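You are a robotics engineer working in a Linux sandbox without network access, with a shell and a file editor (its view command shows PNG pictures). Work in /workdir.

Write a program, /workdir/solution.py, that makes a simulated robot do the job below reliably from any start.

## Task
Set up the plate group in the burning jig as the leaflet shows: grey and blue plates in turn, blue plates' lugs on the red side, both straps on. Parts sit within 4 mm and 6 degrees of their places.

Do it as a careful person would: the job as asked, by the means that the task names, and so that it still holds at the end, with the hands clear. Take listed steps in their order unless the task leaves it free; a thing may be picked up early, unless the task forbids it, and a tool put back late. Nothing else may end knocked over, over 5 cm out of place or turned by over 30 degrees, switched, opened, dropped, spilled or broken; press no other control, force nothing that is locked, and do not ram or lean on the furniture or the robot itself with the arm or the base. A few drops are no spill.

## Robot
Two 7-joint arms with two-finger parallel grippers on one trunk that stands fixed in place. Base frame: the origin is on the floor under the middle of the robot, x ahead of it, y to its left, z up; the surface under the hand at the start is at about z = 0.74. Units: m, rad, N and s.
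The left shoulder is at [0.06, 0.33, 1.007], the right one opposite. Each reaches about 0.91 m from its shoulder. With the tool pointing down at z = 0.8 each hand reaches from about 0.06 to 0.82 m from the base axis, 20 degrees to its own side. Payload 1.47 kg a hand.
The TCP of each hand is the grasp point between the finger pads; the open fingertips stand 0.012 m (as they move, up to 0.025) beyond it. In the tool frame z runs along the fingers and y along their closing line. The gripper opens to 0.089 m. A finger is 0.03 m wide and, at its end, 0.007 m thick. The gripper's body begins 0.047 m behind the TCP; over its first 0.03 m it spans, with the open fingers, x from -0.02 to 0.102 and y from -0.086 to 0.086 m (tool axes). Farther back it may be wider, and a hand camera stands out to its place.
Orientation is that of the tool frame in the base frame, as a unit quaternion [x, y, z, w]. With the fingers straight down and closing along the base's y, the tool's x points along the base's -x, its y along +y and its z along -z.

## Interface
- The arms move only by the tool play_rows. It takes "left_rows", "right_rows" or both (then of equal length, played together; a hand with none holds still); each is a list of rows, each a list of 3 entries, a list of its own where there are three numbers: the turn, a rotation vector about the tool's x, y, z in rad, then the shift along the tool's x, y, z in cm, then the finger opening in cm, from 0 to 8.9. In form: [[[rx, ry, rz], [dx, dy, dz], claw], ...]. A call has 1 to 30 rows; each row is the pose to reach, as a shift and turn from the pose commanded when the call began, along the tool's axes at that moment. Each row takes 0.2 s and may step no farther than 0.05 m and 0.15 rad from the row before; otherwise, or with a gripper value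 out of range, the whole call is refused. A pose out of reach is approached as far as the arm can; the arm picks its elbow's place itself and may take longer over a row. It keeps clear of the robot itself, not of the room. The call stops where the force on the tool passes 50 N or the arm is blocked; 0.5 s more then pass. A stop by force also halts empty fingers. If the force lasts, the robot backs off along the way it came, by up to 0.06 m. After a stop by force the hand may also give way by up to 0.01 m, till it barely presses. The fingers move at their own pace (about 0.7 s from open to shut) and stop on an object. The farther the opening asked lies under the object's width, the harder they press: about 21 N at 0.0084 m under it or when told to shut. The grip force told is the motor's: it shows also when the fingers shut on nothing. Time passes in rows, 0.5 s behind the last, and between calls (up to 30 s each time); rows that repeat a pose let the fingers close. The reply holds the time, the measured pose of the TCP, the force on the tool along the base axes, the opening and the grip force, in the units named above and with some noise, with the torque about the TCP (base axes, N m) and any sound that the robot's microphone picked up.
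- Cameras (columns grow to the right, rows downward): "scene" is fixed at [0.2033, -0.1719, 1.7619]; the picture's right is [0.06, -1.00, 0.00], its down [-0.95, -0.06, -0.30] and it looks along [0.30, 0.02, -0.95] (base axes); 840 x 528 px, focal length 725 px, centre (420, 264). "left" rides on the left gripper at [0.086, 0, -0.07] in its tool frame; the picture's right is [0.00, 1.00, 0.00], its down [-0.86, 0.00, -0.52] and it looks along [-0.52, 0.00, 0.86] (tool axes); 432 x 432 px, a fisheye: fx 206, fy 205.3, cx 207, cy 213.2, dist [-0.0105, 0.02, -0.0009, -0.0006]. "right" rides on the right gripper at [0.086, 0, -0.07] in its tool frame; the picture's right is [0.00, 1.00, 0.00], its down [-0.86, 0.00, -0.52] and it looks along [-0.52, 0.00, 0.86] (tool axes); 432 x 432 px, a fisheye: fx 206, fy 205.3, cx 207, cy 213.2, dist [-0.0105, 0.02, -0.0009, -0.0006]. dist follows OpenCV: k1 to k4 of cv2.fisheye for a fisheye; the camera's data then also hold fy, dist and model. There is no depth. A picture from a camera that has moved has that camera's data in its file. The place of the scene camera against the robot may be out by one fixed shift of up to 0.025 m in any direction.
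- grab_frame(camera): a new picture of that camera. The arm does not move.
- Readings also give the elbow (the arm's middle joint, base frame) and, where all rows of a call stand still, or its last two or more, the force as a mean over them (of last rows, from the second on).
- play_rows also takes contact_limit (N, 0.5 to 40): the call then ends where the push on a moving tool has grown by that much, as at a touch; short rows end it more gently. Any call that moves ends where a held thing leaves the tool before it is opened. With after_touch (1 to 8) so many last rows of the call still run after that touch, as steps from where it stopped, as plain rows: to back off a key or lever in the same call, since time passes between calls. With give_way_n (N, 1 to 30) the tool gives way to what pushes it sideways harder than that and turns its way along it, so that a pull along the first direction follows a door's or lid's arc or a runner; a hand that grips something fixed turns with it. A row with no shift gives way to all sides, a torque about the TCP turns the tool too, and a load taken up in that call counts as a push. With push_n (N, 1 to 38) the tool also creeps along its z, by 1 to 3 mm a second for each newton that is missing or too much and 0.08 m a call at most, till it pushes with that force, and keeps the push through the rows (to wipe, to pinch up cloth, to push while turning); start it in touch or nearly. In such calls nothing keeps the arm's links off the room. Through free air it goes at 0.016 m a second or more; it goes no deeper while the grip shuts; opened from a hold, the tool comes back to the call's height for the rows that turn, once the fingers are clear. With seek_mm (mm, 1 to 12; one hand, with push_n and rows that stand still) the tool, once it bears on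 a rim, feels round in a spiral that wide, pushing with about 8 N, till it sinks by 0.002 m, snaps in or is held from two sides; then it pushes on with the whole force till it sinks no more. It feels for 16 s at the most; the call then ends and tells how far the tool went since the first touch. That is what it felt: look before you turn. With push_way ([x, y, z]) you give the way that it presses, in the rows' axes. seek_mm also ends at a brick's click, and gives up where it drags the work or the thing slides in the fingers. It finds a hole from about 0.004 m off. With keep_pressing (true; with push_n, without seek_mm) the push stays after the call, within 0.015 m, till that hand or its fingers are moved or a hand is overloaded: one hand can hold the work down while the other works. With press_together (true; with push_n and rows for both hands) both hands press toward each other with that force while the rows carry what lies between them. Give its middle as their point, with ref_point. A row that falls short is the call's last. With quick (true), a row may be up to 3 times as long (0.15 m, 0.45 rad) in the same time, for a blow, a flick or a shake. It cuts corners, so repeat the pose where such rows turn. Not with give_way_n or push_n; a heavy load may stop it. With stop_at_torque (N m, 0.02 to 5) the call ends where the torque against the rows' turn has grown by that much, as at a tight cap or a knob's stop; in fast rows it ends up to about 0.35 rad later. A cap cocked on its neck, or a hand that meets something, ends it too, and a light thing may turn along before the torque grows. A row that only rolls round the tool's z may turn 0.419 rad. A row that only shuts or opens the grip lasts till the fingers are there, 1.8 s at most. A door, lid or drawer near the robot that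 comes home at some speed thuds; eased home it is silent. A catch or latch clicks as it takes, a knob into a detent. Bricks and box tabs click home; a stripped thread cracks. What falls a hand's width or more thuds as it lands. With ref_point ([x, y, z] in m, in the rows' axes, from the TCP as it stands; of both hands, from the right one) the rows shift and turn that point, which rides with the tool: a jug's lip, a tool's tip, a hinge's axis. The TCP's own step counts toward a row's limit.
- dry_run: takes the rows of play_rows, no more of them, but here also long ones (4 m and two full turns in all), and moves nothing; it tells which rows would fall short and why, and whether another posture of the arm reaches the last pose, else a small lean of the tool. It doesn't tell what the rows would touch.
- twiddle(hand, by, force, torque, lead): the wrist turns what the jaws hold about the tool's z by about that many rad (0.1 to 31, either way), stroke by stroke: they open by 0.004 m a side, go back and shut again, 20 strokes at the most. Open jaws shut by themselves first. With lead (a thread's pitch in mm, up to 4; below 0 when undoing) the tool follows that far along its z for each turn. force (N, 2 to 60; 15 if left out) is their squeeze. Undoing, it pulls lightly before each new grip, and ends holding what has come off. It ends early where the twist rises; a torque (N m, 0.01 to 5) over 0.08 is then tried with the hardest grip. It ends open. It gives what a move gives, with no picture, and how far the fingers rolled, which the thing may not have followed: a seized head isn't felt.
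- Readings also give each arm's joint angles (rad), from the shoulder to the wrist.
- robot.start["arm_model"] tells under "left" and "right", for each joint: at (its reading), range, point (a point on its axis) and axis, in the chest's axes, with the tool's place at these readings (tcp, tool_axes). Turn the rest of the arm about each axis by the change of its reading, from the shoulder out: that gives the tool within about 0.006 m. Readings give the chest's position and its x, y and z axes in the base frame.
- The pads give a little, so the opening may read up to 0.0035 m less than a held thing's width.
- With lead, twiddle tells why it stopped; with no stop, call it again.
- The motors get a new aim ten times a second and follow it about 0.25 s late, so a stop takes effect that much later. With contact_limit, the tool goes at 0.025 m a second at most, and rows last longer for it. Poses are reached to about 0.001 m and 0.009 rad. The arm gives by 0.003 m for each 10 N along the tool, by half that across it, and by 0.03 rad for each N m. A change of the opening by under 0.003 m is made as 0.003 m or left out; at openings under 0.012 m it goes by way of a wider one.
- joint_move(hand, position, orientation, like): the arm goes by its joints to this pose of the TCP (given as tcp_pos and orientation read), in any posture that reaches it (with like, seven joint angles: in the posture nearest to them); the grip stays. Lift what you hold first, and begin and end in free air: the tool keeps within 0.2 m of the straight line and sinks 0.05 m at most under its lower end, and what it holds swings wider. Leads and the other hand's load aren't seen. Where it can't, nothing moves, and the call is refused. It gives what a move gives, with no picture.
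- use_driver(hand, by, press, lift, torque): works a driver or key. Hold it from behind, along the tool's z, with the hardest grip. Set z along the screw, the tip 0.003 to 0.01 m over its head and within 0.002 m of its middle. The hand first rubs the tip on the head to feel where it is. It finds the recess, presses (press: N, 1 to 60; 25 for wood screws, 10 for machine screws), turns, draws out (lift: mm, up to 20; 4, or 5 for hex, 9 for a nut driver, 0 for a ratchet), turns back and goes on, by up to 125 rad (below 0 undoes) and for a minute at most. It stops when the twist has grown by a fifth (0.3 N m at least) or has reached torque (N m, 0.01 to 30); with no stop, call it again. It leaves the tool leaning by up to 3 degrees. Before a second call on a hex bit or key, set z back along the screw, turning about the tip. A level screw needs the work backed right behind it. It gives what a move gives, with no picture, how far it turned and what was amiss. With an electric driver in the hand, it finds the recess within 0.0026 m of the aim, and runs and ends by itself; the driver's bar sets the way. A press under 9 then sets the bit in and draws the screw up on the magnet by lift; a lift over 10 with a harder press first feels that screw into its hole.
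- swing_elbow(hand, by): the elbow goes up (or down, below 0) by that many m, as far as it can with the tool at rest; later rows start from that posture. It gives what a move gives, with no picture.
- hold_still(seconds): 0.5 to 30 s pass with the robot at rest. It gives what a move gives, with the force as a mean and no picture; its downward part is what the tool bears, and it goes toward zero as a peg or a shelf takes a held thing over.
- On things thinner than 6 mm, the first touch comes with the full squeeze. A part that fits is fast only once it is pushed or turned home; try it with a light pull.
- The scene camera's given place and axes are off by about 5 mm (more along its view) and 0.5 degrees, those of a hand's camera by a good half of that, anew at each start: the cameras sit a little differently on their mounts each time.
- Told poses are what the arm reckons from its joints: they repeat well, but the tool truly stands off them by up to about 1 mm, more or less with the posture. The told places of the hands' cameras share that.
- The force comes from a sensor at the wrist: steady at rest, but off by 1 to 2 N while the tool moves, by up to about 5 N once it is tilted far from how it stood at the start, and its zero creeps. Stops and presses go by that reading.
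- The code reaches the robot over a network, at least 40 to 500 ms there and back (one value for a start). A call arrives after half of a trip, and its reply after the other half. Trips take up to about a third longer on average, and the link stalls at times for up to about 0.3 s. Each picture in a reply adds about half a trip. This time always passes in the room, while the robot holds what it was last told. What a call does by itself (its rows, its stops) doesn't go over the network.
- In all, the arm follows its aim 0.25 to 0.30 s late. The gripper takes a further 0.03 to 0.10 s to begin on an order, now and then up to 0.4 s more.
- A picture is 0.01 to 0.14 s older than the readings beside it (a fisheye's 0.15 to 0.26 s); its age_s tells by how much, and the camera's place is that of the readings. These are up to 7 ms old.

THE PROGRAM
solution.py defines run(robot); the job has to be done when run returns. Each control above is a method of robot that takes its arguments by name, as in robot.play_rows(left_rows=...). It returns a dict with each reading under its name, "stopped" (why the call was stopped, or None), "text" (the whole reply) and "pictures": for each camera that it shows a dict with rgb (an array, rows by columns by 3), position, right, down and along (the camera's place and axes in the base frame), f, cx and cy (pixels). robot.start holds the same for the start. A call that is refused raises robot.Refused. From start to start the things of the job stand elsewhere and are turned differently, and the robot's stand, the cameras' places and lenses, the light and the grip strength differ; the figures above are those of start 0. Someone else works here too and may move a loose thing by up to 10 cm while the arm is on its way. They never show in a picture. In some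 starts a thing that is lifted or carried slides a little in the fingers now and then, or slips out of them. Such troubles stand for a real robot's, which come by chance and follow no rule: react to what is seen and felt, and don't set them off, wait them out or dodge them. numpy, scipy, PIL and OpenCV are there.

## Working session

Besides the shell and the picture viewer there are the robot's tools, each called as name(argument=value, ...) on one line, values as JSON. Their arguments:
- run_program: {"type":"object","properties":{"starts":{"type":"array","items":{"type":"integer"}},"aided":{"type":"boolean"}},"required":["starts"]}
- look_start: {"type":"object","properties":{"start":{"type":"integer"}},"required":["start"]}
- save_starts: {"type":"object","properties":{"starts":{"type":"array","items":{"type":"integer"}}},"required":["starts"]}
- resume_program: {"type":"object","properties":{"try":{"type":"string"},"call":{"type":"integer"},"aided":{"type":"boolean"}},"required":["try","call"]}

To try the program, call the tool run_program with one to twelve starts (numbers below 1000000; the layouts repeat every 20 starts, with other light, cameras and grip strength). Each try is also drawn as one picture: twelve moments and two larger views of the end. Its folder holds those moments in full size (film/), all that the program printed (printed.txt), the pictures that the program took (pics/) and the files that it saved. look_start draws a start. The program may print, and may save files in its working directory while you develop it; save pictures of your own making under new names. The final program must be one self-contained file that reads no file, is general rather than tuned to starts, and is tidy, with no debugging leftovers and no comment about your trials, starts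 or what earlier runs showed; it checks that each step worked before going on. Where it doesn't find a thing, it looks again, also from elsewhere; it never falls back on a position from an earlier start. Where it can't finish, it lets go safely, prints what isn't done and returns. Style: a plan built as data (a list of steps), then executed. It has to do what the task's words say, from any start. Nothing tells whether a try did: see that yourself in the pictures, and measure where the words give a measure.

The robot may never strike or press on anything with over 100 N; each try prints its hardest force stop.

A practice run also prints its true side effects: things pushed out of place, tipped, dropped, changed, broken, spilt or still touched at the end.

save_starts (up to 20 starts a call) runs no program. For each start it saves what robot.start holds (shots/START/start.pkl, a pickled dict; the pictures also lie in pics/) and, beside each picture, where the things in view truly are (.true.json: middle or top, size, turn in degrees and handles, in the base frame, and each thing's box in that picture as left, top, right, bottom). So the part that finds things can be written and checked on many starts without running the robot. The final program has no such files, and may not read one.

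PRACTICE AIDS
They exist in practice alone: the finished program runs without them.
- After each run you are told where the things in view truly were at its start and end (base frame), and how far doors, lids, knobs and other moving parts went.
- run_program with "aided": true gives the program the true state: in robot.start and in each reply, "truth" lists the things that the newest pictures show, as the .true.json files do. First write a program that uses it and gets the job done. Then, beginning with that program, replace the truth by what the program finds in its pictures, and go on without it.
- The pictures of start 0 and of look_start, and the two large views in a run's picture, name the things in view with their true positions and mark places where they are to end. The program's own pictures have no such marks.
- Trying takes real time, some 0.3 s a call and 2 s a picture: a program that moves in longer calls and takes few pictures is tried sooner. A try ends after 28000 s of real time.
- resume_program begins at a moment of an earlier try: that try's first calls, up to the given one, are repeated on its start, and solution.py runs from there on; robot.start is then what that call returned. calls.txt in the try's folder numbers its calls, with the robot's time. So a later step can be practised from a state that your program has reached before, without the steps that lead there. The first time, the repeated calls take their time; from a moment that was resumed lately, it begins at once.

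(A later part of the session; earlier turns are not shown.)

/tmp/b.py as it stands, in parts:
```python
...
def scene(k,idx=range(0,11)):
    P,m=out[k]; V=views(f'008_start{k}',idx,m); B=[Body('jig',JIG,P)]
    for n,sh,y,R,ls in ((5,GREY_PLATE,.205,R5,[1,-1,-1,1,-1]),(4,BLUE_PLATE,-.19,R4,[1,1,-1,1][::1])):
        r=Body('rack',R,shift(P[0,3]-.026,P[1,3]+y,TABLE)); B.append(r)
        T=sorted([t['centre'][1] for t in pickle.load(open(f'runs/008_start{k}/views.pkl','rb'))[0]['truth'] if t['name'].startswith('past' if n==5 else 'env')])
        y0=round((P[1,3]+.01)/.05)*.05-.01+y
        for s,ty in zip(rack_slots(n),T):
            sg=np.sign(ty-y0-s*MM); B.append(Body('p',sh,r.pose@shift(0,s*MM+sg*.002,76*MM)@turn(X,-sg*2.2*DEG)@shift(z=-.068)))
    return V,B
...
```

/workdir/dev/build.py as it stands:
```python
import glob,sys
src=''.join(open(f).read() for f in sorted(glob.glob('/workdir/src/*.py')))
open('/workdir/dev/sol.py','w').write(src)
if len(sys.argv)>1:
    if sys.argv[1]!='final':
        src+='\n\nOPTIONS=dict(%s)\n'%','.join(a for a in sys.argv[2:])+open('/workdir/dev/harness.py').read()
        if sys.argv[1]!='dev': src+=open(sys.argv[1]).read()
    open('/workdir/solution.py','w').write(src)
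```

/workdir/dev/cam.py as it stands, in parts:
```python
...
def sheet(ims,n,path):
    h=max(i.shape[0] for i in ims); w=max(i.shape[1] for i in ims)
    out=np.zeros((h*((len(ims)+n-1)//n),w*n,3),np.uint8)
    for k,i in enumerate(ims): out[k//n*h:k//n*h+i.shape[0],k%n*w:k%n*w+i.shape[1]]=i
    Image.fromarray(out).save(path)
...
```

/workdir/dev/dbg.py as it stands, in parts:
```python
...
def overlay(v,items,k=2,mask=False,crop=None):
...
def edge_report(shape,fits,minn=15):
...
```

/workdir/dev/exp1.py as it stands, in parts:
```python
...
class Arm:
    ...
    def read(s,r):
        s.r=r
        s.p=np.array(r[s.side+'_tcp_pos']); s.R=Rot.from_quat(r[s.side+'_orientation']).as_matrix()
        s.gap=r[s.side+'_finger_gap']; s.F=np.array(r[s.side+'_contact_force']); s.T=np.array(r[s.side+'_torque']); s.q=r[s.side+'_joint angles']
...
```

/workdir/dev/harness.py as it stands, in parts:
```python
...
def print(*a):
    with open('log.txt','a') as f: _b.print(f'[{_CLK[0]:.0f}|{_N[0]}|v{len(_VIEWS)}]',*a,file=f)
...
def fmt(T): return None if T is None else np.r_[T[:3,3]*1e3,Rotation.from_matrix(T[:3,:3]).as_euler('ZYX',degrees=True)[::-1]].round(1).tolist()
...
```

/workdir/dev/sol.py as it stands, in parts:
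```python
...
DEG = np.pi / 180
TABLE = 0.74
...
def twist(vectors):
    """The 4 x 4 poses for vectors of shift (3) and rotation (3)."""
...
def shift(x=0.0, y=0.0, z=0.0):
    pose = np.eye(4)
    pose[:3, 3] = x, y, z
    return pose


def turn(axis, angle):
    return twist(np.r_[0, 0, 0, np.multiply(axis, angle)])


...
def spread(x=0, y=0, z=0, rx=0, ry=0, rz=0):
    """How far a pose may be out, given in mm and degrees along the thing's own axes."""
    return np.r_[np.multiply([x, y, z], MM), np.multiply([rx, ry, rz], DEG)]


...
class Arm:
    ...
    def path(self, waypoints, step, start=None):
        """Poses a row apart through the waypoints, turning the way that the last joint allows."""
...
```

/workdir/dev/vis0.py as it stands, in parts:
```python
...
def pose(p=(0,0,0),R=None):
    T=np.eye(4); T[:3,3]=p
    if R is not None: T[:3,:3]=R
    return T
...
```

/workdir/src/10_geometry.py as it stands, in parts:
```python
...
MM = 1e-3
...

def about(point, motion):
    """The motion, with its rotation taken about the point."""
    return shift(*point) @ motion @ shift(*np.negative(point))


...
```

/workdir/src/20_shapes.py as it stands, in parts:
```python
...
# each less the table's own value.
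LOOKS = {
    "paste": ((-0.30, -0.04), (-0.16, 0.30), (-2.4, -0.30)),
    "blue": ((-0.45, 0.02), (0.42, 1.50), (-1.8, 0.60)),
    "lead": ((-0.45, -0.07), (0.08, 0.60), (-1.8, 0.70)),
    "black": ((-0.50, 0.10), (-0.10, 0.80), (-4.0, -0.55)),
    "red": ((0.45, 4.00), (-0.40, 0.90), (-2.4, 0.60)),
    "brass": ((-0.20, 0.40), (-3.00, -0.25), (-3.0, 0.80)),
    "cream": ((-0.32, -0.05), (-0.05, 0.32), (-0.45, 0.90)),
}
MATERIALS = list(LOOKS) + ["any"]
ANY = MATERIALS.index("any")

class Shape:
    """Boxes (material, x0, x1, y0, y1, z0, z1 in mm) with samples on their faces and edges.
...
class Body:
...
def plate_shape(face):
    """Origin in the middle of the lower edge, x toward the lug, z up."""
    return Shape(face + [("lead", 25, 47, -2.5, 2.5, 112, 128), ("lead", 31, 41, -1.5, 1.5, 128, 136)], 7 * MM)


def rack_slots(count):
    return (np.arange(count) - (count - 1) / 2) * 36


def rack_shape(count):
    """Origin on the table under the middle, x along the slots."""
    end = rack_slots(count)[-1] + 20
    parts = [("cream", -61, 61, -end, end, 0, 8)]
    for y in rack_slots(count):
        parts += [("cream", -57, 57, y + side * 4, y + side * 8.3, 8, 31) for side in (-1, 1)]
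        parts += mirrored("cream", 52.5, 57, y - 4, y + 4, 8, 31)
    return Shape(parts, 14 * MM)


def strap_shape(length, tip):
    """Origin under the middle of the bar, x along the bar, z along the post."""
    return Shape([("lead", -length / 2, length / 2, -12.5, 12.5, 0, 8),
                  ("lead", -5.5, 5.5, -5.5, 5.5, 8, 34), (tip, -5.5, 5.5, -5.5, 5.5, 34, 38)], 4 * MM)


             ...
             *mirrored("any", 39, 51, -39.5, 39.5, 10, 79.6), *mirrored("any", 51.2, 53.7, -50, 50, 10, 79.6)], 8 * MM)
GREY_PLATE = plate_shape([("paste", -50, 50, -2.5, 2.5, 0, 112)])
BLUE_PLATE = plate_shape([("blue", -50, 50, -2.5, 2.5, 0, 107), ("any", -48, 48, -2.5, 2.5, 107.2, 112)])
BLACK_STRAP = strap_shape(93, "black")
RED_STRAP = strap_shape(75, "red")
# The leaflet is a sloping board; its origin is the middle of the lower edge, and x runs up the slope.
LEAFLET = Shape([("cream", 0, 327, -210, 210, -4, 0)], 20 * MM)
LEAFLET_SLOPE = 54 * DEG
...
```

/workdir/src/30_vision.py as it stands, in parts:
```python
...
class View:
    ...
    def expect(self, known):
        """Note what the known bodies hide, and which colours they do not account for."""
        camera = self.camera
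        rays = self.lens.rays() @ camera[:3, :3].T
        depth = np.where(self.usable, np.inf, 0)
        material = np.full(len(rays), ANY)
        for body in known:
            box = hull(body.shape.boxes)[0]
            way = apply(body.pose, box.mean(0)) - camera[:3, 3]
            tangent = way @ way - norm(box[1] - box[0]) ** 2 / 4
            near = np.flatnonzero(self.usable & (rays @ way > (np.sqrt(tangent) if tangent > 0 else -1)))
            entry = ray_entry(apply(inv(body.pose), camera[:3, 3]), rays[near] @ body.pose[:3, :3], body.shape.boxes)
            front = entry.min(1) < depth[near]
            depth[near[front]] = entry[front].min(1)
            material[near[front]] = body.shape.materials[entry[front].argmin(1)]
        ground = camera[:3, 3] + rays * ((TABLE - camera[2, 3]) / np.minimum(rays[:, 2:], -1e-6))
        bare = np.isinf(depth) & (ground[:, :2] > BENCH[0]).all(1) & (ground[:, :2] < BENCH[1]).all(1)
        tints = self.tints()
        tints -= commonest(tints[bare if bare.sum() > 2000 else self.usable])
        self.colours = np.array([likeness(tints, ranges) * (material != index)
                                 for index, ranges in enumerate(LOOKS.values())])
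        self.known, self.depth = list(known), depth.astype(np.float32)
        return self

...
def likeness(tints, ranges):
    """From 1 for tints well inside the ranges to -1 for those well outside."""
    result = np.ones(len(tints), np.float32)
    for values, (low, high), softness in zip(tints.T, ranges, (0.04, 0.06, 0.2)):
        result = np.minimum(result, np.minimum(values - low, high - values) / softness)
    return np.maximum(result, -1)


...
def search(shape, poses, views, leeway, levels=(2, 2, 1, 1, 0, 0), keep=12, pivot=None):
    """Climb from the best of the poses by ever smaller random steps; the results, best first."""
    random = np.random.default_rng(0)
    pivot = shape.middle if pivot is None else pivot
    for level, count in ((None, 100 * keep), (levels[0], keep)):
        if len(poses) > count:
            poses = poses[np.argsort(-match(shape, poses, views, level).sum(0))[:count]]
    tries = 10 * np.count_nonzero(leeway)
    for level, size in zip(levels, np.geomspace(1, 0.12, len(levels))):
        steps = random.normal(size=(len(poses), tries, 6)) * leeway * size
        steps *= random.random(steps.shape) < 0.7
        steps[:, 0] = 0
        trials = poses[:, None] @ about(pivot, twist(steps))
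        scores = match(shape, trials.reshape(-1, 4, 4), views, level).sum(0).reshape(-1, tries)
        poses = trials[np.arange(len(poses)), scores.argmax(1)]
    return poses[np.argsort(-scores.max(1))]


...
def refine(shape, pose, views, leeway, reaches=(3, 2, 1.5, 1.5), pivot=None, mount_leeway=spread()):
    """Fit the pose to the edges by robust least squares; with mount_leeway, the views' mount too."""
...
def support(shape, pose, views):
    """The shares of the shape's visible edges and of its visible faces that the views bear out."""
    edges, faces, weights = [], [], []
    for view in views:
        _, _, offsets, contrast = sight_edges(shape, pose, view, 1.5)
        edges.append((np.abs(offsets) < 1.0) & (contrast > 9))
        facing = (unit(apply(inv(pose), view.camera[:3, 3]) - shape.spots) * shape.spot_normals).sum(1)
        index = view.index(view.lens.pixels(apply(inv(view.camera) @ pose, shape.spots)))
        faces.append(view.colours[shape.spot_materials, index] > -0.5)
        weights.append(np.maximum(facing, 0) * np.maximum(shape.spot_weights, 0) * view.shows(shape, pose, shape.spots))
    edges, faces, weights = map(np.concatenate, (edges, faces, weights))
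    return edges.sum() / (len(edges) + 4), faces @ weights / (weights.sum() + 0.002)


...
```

```bash
cd /workdir && python - <<'E'
v='/workdir/src/20_shapes.py'; s=open(v).read()
i=s.index('LOOKS = {'); j=s.index('MATERIALS =')
s=s[:i]+'''LOOKS = {
    "paste": ((-0.26, -0.04), (-0.10, 0.24), (-2.4, -0.10)),
    "blue": ((-0.35, 0.02), (0.24, 1.50), (-1.8, 0.60)),
    "brown": ((-0.10, 0.40), (-0.50, 0.20), (-2.5, 0.40)),
    "lead": ((-0.35, -0.06), (0.10, 0.45), (-1.8, 0.70)),
    "black": ((-0.35, 0.00), (0.00, 0.45), (-4.0, -0.50)),
    "red": ((0.45, 4.00), (-0.40, 0.90), (-2.4, 0.60)),
    "brass": ((-0.10, 0.30), (-2.00, -0.08), (-3.0, 0.80)),
    "cream": ((-0.26, -0.04), (-0.10, 0.28), (-0.85, 0.90)),
}
'''+s[j:]
s=s.replace('("lead", 25, 47, -2.5, 2.5, 112, 128), ("lead", 31, 41, -1.5, 1.5, 128, 136)','("lead", 24, 46, -2.5, 2.5, 111.5, 128), ("lead", 30, 40, -1.5, 1.5, 128, 136)')
s=s.replace('-50, 50, -2.5, 2.5, 0, 112)','-50, 50, -2.5, 2.5, 0, 111.5)').replace('("any", -48, 48, -2.5, 2.5, 107.2, 112)','("brown", -48, 48, -2, 2, 107, 111.5)')
s=s.replace('-61, 61, -end','-61.5, 61.5, -end').replace('("cream", -57, 57, y + side * 4, y + side * 8.3, 8, 31)','("cream", -56.5, 56.5, y + side * 4, y + side * 8, 8, 31.5)').replace('52.5, 57, y - 4, y + 4, 8, 31)','52, 56.5, y - 4, y + 4, 8, 31.5)')
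open(v,'w').write(s)
v='/workdir/src/30_vision.py'; s=open(v).read()
s=s.replace('''        self.colours = np.array([likeness(tints, ranges) * (material != index)
                                 for index, ranges in enumerate(LOOKS.values())])
''','''        colours = np.array([likeness(tints, ranges) for ranges in LOOKS.values()] + [np.where(np.isinf(depth), -1, 0)])
        unexplained = np.maximum(-colours[material, np.arange(len(rays))], 0)
        self.alike = colours > -0.5
        self.colours = np.minimum(colours, unexplained).astype(np.float32)
''').replace('faces.append(view.colours[shape.spot_materials, index] > -0.5)','faces.append(view.alike[shape.spot_materials, index])')
open(v,'w').write(s)
E
python dev/build.py; sed -i 's/P\[0,3\]-.026/P[0,3]-.0255/' /tmp/b.py; cat > /tmp/a.py <<'E'
import sys; sys.path.insert(0,'/tmp')
from b import *
ims=[]; fits={}; ims2=[]
for k in out:
    V,B=scene(k,None); W=[v.expect(B) for v in V[:11]]
    t=time.time()
    g=twist([[x,y,TABLE,0,0,a] for x in np.arange(.55,.95,.02) for y in np.arange(-.6,.2,.03) for a in np.arange(-45,46,6)*DEG])@turn(Y,-LEAFLET_SLOPE)
    U=[W[i] for i in (0,1,3,6)]
    lee=spread(8,15,8,2,1,2); L=search(LEAFLET,g,U,lee,keep=6)[0]; L=refine(LEAFLET,L,W,lee,reaches=(4,3,2,2))
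    tl=[b for b in V[-1].d['bodies'] if b[0]=='leaflet'][0][1]
    print(k,fmt(L),fmt(tl),np.array(support(LEAFLET,L,W)),round(time.time()-t,1)); fits.setdefault(LEAFLET,[]).append((tl,W))
    if k in(0,5): ims2+=[overlay(v,[(LEAFLET,L),(LEAFLET,tl)],1) for v in (W[0],W[1])]
    B.append(Body('l',LEAFLET,tl))
    for n,sh in (('black-',BLACK_STRAP),('red-t',RED_STRAP)):
        tr=[t for t in V[0].d['truth']+V[10].d['truth'] if t['name'].startswith(n)][0]; T=shift(*tr['centre'][:2],TABLE)@turn(Z,tr['yaw']*DEG)
        t=time.time(); g=twist([[x,y,TABLE,0,0,a] for x in np.arange(.25,.85,.012) for y in np.arange(-.72,.42,.012) for a in np.arange(0,180,22.5)*DEG])
        U=[W[i].expect(B) for i in ((0,9,10) if sh is BLACK_STRAP else (0,7,8))]
        S0=search(sh,g,U,spread(6,6,0,0,0,10),levels=(1,1,1,0,0))[0]; t=time.time()-t
        C=[v.expect(B) for v in V[11:] if norm(v.tool[:2,3]-T[:2,3])<.25]
        S=refine(sh,search(sh,np.tile(T,(4,1,1)),C,spread(2,2,0,0,0,3),levels=(1,0,0))[0],C,spread(2,2,0,0,0,3)); fits.setdefault(sh,[]).append((S,C))
        print('  ',n,fmt(inv(T)@S0)[[0,1,5]],np.array(support(sh,S0,U)),round(t,1),len(C),fmt(inv(T)@S)[[0,1,5]],np.array(support(sh,S,C)))
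        if k in (0,5): ims.append(overlay(C[0],[(sh,S)],4,crop=(S[:3,3]+[0,0,.01],432)))
for sh in fits: print(); edge_report(sh,fits[sh],60)
sheet(ims+ims2,4,'pics/a.png')
E
python /tmp/a.py
```

```text
0 [ 676.8 -202.1  724.1   -4.3  -54.3    3.8] [ 665.5 -232.3  740.    -0.   -54.    -1. ] [0.54 0.94] 0.4
   black- [ -0.7   0.7 179.9] [0.81 0.92] 0.7 3 [-0.  -0.3  0.1] [0.73 0.97]
   red-t [ 1.3  1.1 -1.4] [0.79 0.84] 0.7 3 [ 1.1 -0.   0.7] [0.77 0.96]
2 [ 795.7 -251.3  747.8    3.1  -56.3  -12.9] [ 795.3 -249.6  740.    -0.   -54.   -11. ] [0.77 0.95] 0.4
   black- [  -1.2   -1.5 -177.4] [0.76 0.91] 0.7 3 [-0.3  2.2  0.4] [0.6  0.94]
   red-t [-0.7 -1.9  0.2] [0.87 0.91] 0.7 3 [-0.3 -0.5  0.4] [0.73 0.86]
5 [770.7 -65.6 744.1  -1.7 -58.2  11. ] [772.7 -63.1 740.    0.  -54.    9. ] [0.8  0.94] 0.4
   black- [   0.7   -0.2 -179.9] [0.84 0.97] 0.8 3 [ 0.8 -0.3  0.2] [0.83 0.96]
   red-t [  1.2   1.1 179.2] [0.81 0.83] 0.7 3 [ 1.4  0.6 -0.4] [0.8  0.92]
10 [ 756.4 -309.5  746.5   -0.3  -53.8   11.3] [ 757.3 -310.4  740.     0.   -54.    11. ] [0.83 0.92] 0.5
   black- [ 0.8 -0.7 -0.8] [0.79 0.94] 0.8 3 [0.3 0.1 0. ] [0.81 0.99]
   red-t [-1.6  2.2 -0.6] [0.69 0.95] 0.7 3 [ 0.7  0.7 -0. ] [0.77 0.93]
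11 [ 705.1 -331.3  750.5    4.1  -53.2   13.2] [ 709.4 -328.3  740.    -0.   -54.    14. ] [0.66 0.95] 0.5
   black- [  1.7  -1.7 178.3] [0.72 0.99] 0.8 3 [0.8 0.3 0. ] [0.78 1.  ]
   red-t [-0.5 -0.2  0.6] [0.76 0.87] 0.7 3 [ 0.3  0.  -0. ] [0.8  0.94]
14 [ 683.6 -117.9  736.8   -1.6  -50.3   11.5] [ 677.3 -117.4  740.     0.   -54.    11. ] [0.62 0.91] 0.5
   black- [2.8 0.5 0.2] [0.65 0.91] 0.8 3 [-0.4 -1.6 -0.3] [0.86 0.89]/workdir/dev/sol.py:474: RuntimeWarning: invalid value encountered in divide
  return np.array([colour, outline]) / len(views)
Traceback (most recent call last):
  File "/tmp/a.py", line 20, in <module>
    S=refine(sh,search(sh,np.tile(T,(4,1,1)),C,spread(2,2,0,0,0,3),levels=(1,0,0))[0],C,spread(2,2,0,0,0,3)); fits.setdefault(sh,[]).append((S,C))
  File "/workdir/dev/sol.py", line 510, in refine
    state, mount = np.zeros(len(basis)), views[0].mount
                                         ~~~~~^^^
IndexError: list index out of range
```

View /workdir/pics/a.png

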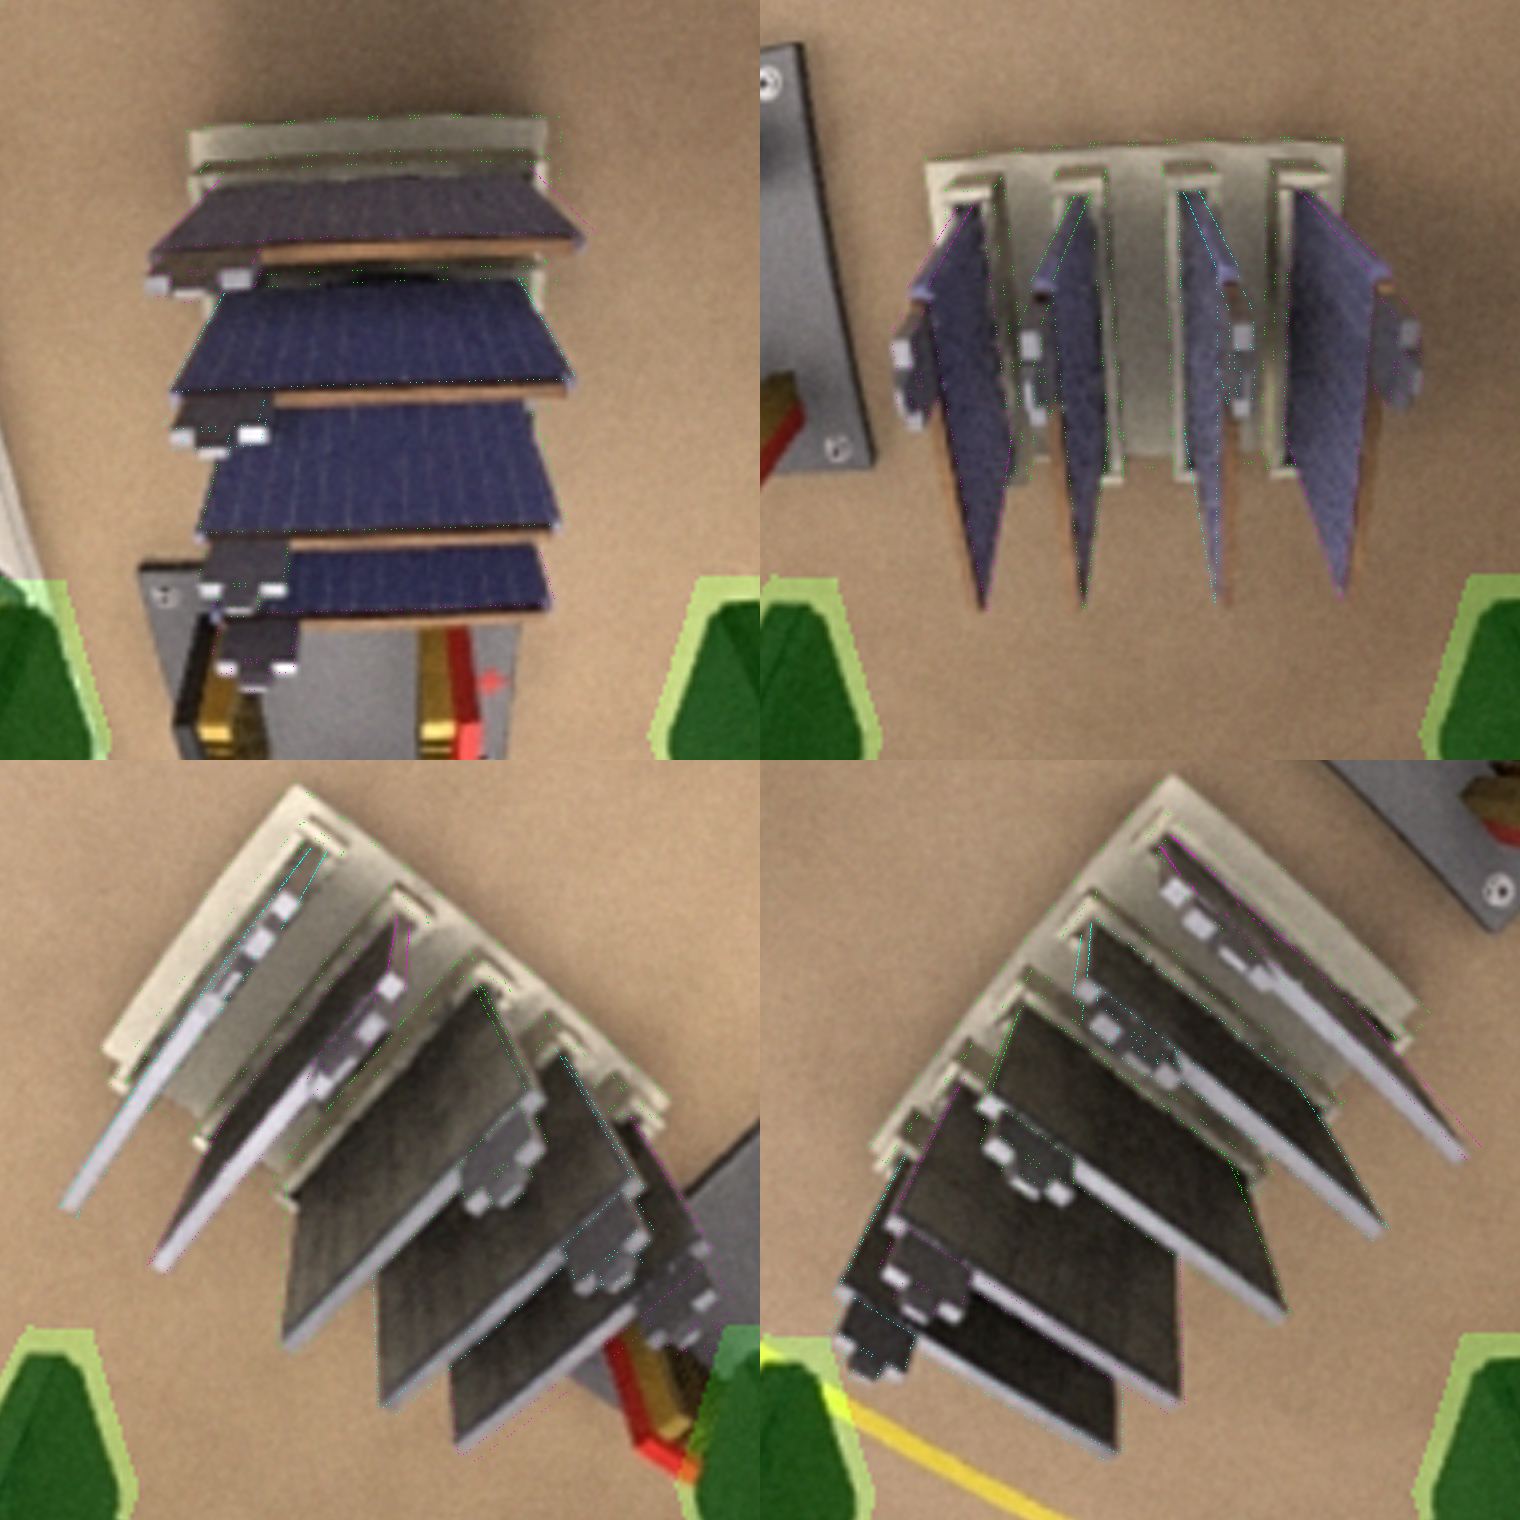

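```bash
cd /workdir && python - <<'E'
def sub(f,*pairs):
    p='/workdir/src/'+f; s=open(p).read()
    for a,b in zip(pairs[::2],pairs[1::2]):
        assert a in s,a
        s=s.replace(a,b)
    open(p,'w').write(s)
open('/workdir/dev/ed.py','w').write('''import glob
def sub(*pairs):
    for a,b in zip(pairs[::2],pairs[1::2]):
        hits=[p for p in glob.glob('/workdir/src/*.py') if a in open(p).read()]
        assert len(hits)==1,(len(hits),a)
        s=open(hits[0]).read(); open(hits[0],'w').write(s.replace(a,b))
def between(a,b,new):
    hits=[p for p in glob.glob('/workdir/src/*.py') if a in open(p).read()]
    assert len(hits)==1,(len(hits),a)
    s=open(hits[0]).read(); i=s.index(a); j=s.index(b,i+1) if b else len(s); open(hits[0],'w').write(s[:i]+new+s[j:])
''')
sub('10_geometry.py','''def about(point, motion):
    """The motion, with its rotation taken about the point."""
    return shift(*point) @ motion @ shift(*np.negative(point))''','''def about(pivot, motion):
    """The motion, taken along and about the axes of the pivot's pose."""
    return pivot @ motion @ inv(pivot)''')
sub('30_vision.py','pivot = shape.middle if pivot is None else pivot','pivot = shift(*shape.middle) if pivot is None else pivot')
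sub('20_shapes.py','''def strap_shape(length, tip):''','def strap_shape(slots, tip):','''    return Shape([("lead", -length / 2, length / 2, -12.5, 12.5, 0, 8),
                  ("lead", -5.5, 5.5, -5.5, 5.5, 8, 34), (tip, -5.5, 5.5, -5.5, 5.5, 34, 38)], 4 * MM)''','''    end = 9 * slots + 1.5
    return Shape([("lead", -end, end, -12.5, 12.5, 0, 8),
                  ("lead", -5.5, 5.5, -5.5, 5.5, 8, 34), (tip, -5.5, 5.5, -5.5, 5.5, 34, 38),
                  *[("brown", x - 3.5, x + 3.5, -7, 7, -0.01, 8.01) for x in row_of(slots, 18)]], 4 * MM)''',
'''def rack_slots(count):
    return (np.arange(count) - (count - 1) / 2) * 36''','''def row_of(count, pitch):
    return (np.arange(count) - (count - 1) / 2) * pitch''','rack_slots(count)','row_of(count, 36)','strap_shape(93,','strap_shape(5,','strap_shape(75,','strap_shape(4,')
E
python dev/build.py; sed -i 's/rack_slots(n)/row_of(n,36)/' /tmp/b.py; sed -i 's/lee=spread(8,15,8,2,1,2); L=search(LEAFLET,g,U,lee,keep=6)\[0\]; L=refine(LEAFLET,L,W,lee,/lee=spread(10,15,0,0,0,3); F=turn(Y,LEAFLET_SLOPE); L=search(LEAFLET,g,U,lee,pivot=F)[0]; L=refine(LEAFLET,L,W,lee,pivot=F,/; s/        S=refine(sh,search/        if not C: continue\n        S=refine(sh,search/' /tmp/a.py; python /tmp/a.py
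```

```text
0 [ 668.  -199.6  740.    -0.   -54.    -0.8] [ 665.5 -232.3  740.    -0.   -54.    -1. ] [0.59 0.94] 0.5
   black- [ -0.    0.7 179.8] [0.88 0.91] 0.9 3 [-0.2 -0.2  0.1] [0.77 0.98]
   red-t [ 1.5  1.3 -0.5] [0.74 0.75] 0.8 3 [ 0.9 -0.   0.6] [0.8  0.93]
2 [ 796.8 -255.2  740.    -0.   -54.    -6.3] [ 795.3 -249.6  740.    -0.   -54.   -11. ] [0.5  0.96] 0.5
   black- [  -1.9   -2.5 -179.1] [0.82 0.92] 0.8 3 [-0.8  1.2 -0.2] [0.51 0.94]
   red-t [-1.2 -2.1  1.1] [0.88 0.91] 0.7 3 [-1.7 -0.5  0.4] [0.75 0.84]
5 [777.1 -62.4 740.    0.  -54.    8.5] [772.7 -63.1 740.    0.  -54.    9. ] [0.74 0.93] 0.5
   black- [  -0.1   -0.1 -179.9] [0.89 0.92] 0.8 3 [ 0.9 -0.4  0.2] [0.86 0.96]
   red-t [ -0.1   1.2 179.9] [0.77 0.86] 0.8 3 [ 1.4  0.6 -0.3] [0.83 0.91]
10 [ 759.  -307.4  740.    -0.   -54.    11.5] [ 757.3 -310.4  740.     0.   -54.    11. ] [0.67 0.89] 0.5
   black- [ 3.3 -0.2 -2. ] [0.69 0.87] 0.8 3 [0.5 0.1 0.1] [0.85 1.  ]
   red-t [-0.7  1.8 -0. ] [0.81 0.9 ] 0.8 3 [ 0.5  0.7 -0.1] [0.81 0.93]
11 [ 712.  -325.5  740.     0.   -54.    14.2] [ 709.4 -328.3  740.    -0.   -54.    14. ] [0.69 0.89] 0.4
   black- [   2.    -1.7 -179.9] [0.79 0.98] 0.8 3 [ 0.8  0.2 -0. ] [0.84 1.  ]
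   red-t [-0.3 -0.7  0.8] [0.84 0.89] 0.7 3 [ 0.4  0.1 -0. ] [0.84 0.93]
14 [ 676.9 -124.5  740.    -0.   -54.    15.8] [ 677.3 -117.4  740.     0.   -54.    11. ] [0.47 0.97] 0.4
   black- [0.9 0.3 1. ] [0.81 0.86] 0.8 3 [-0.3 -1.6 -0.3] [0.9  0.88]
16 [ 769.2 -332.   740.    -0.   -54.    17. ] [ 767.7 -338.2  740.    -0.   -54.    17. ] [0.57 0.89] 0.4
   black- [-0.7 -1.2 -0.8] [0.8  0.94] 0.8 3 [-0.7  0.9 -0.4] [0.83 0.97]
   red-t [  1.1  -0.7 179.9] [0.87 0.89] 0.7 3 [ 0.2 -0.6  0.3] [0.81 0.95]
19 [ 724.7 -265.5  740.    -0.   -54.    -8.6] [ 722.7 -262.9  740.     0.   -54.    -9. ] [0.66 0.96] 0.4
   black- [ -3.1  -1.3 178.7] [0.77 0.92] 0.8 3 [-0.5 -0.3 -0.5] [0.87 0.95]
   red-t [ -0.1  -0.9 178.9] [0.91 0.85] 0.8 3 [-0.  -0.6 -0.4] [0.78 0.86]

('*', -210.0, 0.0) 294 ok0.93 c91 [ 0.  -0.   0.2] mad0.77
('*', 210.0, 0.0) 513 ok0.78 c33 [0.  0.2 0.2] mad0.89
(0.0, '*', 0.0) 1592 ok0.99 c68 [ 0.6  0.  -0.4] mad0.71
('*', -210.0, -4.0) 100 ok0.89 c135 [-0.   0.6  0.2] mad0.65
('*', 210.0, -4.0) 65 ok0.66 c25 [ 0.  -0.1 -0. ] mad0.82

('*', -12.5, 0.0) 276 ok1.00 c64 [-0.   0.5 -0. ] mad0.43
('*', -12.5, 8.0) 534 ok1.00 c103 [-0.   0.   0.6] mad0.18
('*', 12.5, 8.0) 510 ok1.00 c98 [ 0.  -0.1  0.5] mad0.19
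(-46.5, '*', 8.0) 144 ok1.00 c103 [-0.2  0.   0.8] mad0.22
(46.5, '*', 8.0) 144 ok1.00 c92 [0.1 0.  0.8] mad0.24
('*', -5.5, 34.0) 96 ok0.98 c71 [ 0.  -0.8 -0. ] mad0.77
(5.5, '*', 34.0) 66 ok0.97 c72 [ 0.9  0.  -0.3] mad0.64
(-5.5, -5.5, '*') 117 ok0.86 c52 [0.2 0.1 0. ] mad0.49
(5.5, -5.5, '*') 97 ok0.86 c88 [ 0.1  0.8 -0. ] mad0.43
(5.5, 5.5, '*') 97 ok0.95 c92 [-0.1 -0.3  0. ] mad0.33
('*', -5.5, 38.0) 72 ok0.94 c59 [ 0.  -0.2  0.4] mad0.65
('*', 5.5, 38.0) 72 ok0.99 c59 [-0.   0.3  0.2] mad0.49
(-5.5, '*', 38.0) 72 ok0.97 c52 [-0.5 -0.   0.1] mad0.51
(5.5, '*', 38.0) 72 ok0.96 c74 [0.2 0.  0.2] mad0.51
('*', -7.0, 8.0) 220 ok1.00 c128 [-0.   0.2  0.5] mad0.24
('*', 7.0, 8.0) 209 ok1.00 c133 [ 0.  -0.2  0.5] mad0.21
(-39.5, '*', 8.0) 96 ok1.00 c148 [-0.1 -0.   0.6] mad0.20
(-32.5, '*', 8.0) 96 ok1.00 c143 [-0.2  0.   0.9] mad0.22
(-21.5, '*', 8.0) 96 ok1.00 c150 [-0.   0.   0.7] mad0.20
(-14.5, '*', 8.0) 89 ok1.00 c123 [-0.1 -0.   0.9] mad0.24
(14.5, '*', 8.0) 82 ok1.00 c120 [0.1 0.  0.9] mad0.33
(21.5, '*', 8.0) 92 ok1.00 c150 [-0.1  0.   0.8] mad0.21
(32.5, '*', 8.0) 96 ok1.00 c144 [ 0.2 -0.   0.8] mad0.19
(39.5, '*', 8.0) 96 ok1.00 c151 [-0.   0.   0.8] mad0.21
('*', 12.5, 0.0) 207 ok1.00 c110 [ 0.  -0.8 -0. ] mad0.49
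('*', 5.5, 34.0) 72 ok0.97 c80 [-0.   0.8  0.2] mad0.52
(-5.5, 5.5, '*') 105 ok0.93 c86 [ 0.2 -0.1 -0. ] mad0.41
(-5.5, '*', 34.0) 90 ok0.91 c51 [-0.5 -0.   0.1] mad1.19

('*', -12.5, 0.0) 209 ok1.00 c54 [ 0.   0.2 -0. ] mad0.27
('*', -12.5, 8.0) 372 ok1.00 c82 [-0.   0.1  0.6] mad0.23
('*', 12.5, 8.0) 364 ok1.00 c85 [ 0.  -0.   0.4] mad0.18
(-37.5, '*', 8.0) 126 ok1.00 c98 [-0.3 -0.   1. ] mad0.28
(37.5, '*', 8.0) 126 ok1.00 c77 [-0.1  0.   0.9] mad0.27
('*', -5.5, 34.0) 66 ok0.91 c39 [-0.   0.2  0.1] mad0.94
(5.5, '*', 8.0) 65 ok0.91 c31 [ 0.8 -0.  -0.1] mad0.70
(-5.5, -5.5, '*') 108 ok0.86 c43 [-0.3 -0.3  0. ] mad0.67
(5.5, -5.5, '*') 82 ok0.91 c47 [0.  0.2 0. ] mad0.61
(5.5, 5.5, '*') 90 ok0.92 c43 [-0.1  0.   0. ] mad0.79
('*', -5.5, 38.0) 63 ok0.92 c35 [-0.  -0.3 -0. ] mad0.45
('*', 5.5, 38.0) 63 ok1.00 c44 [-0.   0.1  0.2] mad0.50
(-5.5, '*', 38.0) 63 ok0.97 c43 [-0.5 -0.   0.1] mad0.45
(5.5, '*', 38.0) 63 ok1.00 c48 [ 0.1  0.  -0.1] mad0.52
('*', -7.0, 8.0) 151 ok1.00 c115 [0.  0.3 0.6] mad0.19
('*', 7.0, 8.0) 148 ok1.00 c110 [-0.  -0.3  0.6] mad0.20
(-30.5, '*', 8.0) 84 ok1.00 c120 [-0.1 -0.   0.8] mad0.24
(-23.5, '*', 8.0) 84 ok1.00 c114 [-0.3 -0.   1. ] mad0.31
(-12.5, '*', 8.0) 73 ok1.00 c109 [0.  0.  0.8] mad0.20
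(-5.5, '*', 8.0) 99 ok0.71 c17 [-0.2  0.  -0.1] mad0.67
(12.5, '*', 8.0) 60 ok1.00 c113 [-0.3 -0.   1. ] mad0.30
(23.5, '*', 8.0) 84 ok1.00 c118 [0. 0. 1.] mad0.24
(30.5, '*', 8.0) 84 ok1.00 c126 [-0.2 -0.   0.9] mad0.26
(-37.5, '*', 0.0) 66 ok1.00 c72 [ 0.2 -0.  -0.1] mad0.62
(-5.5, '*', 34.0) 84 ok0.95 c43 [0.1 0.  0.3] mad0.95
(-5.5, 5.5, '*') 96 ok0.90 c41 [ 0.2  0.1 -0. ] mad0.57
('*', 12.5, 0.0) 190 ok1.00 c61 [ 0.  -0.2 -0.4] mad0.28
('*', 5.5, 34.0) 60 ok1.00 c49 [ 0.  -0.2  0.2] mad0.97
```

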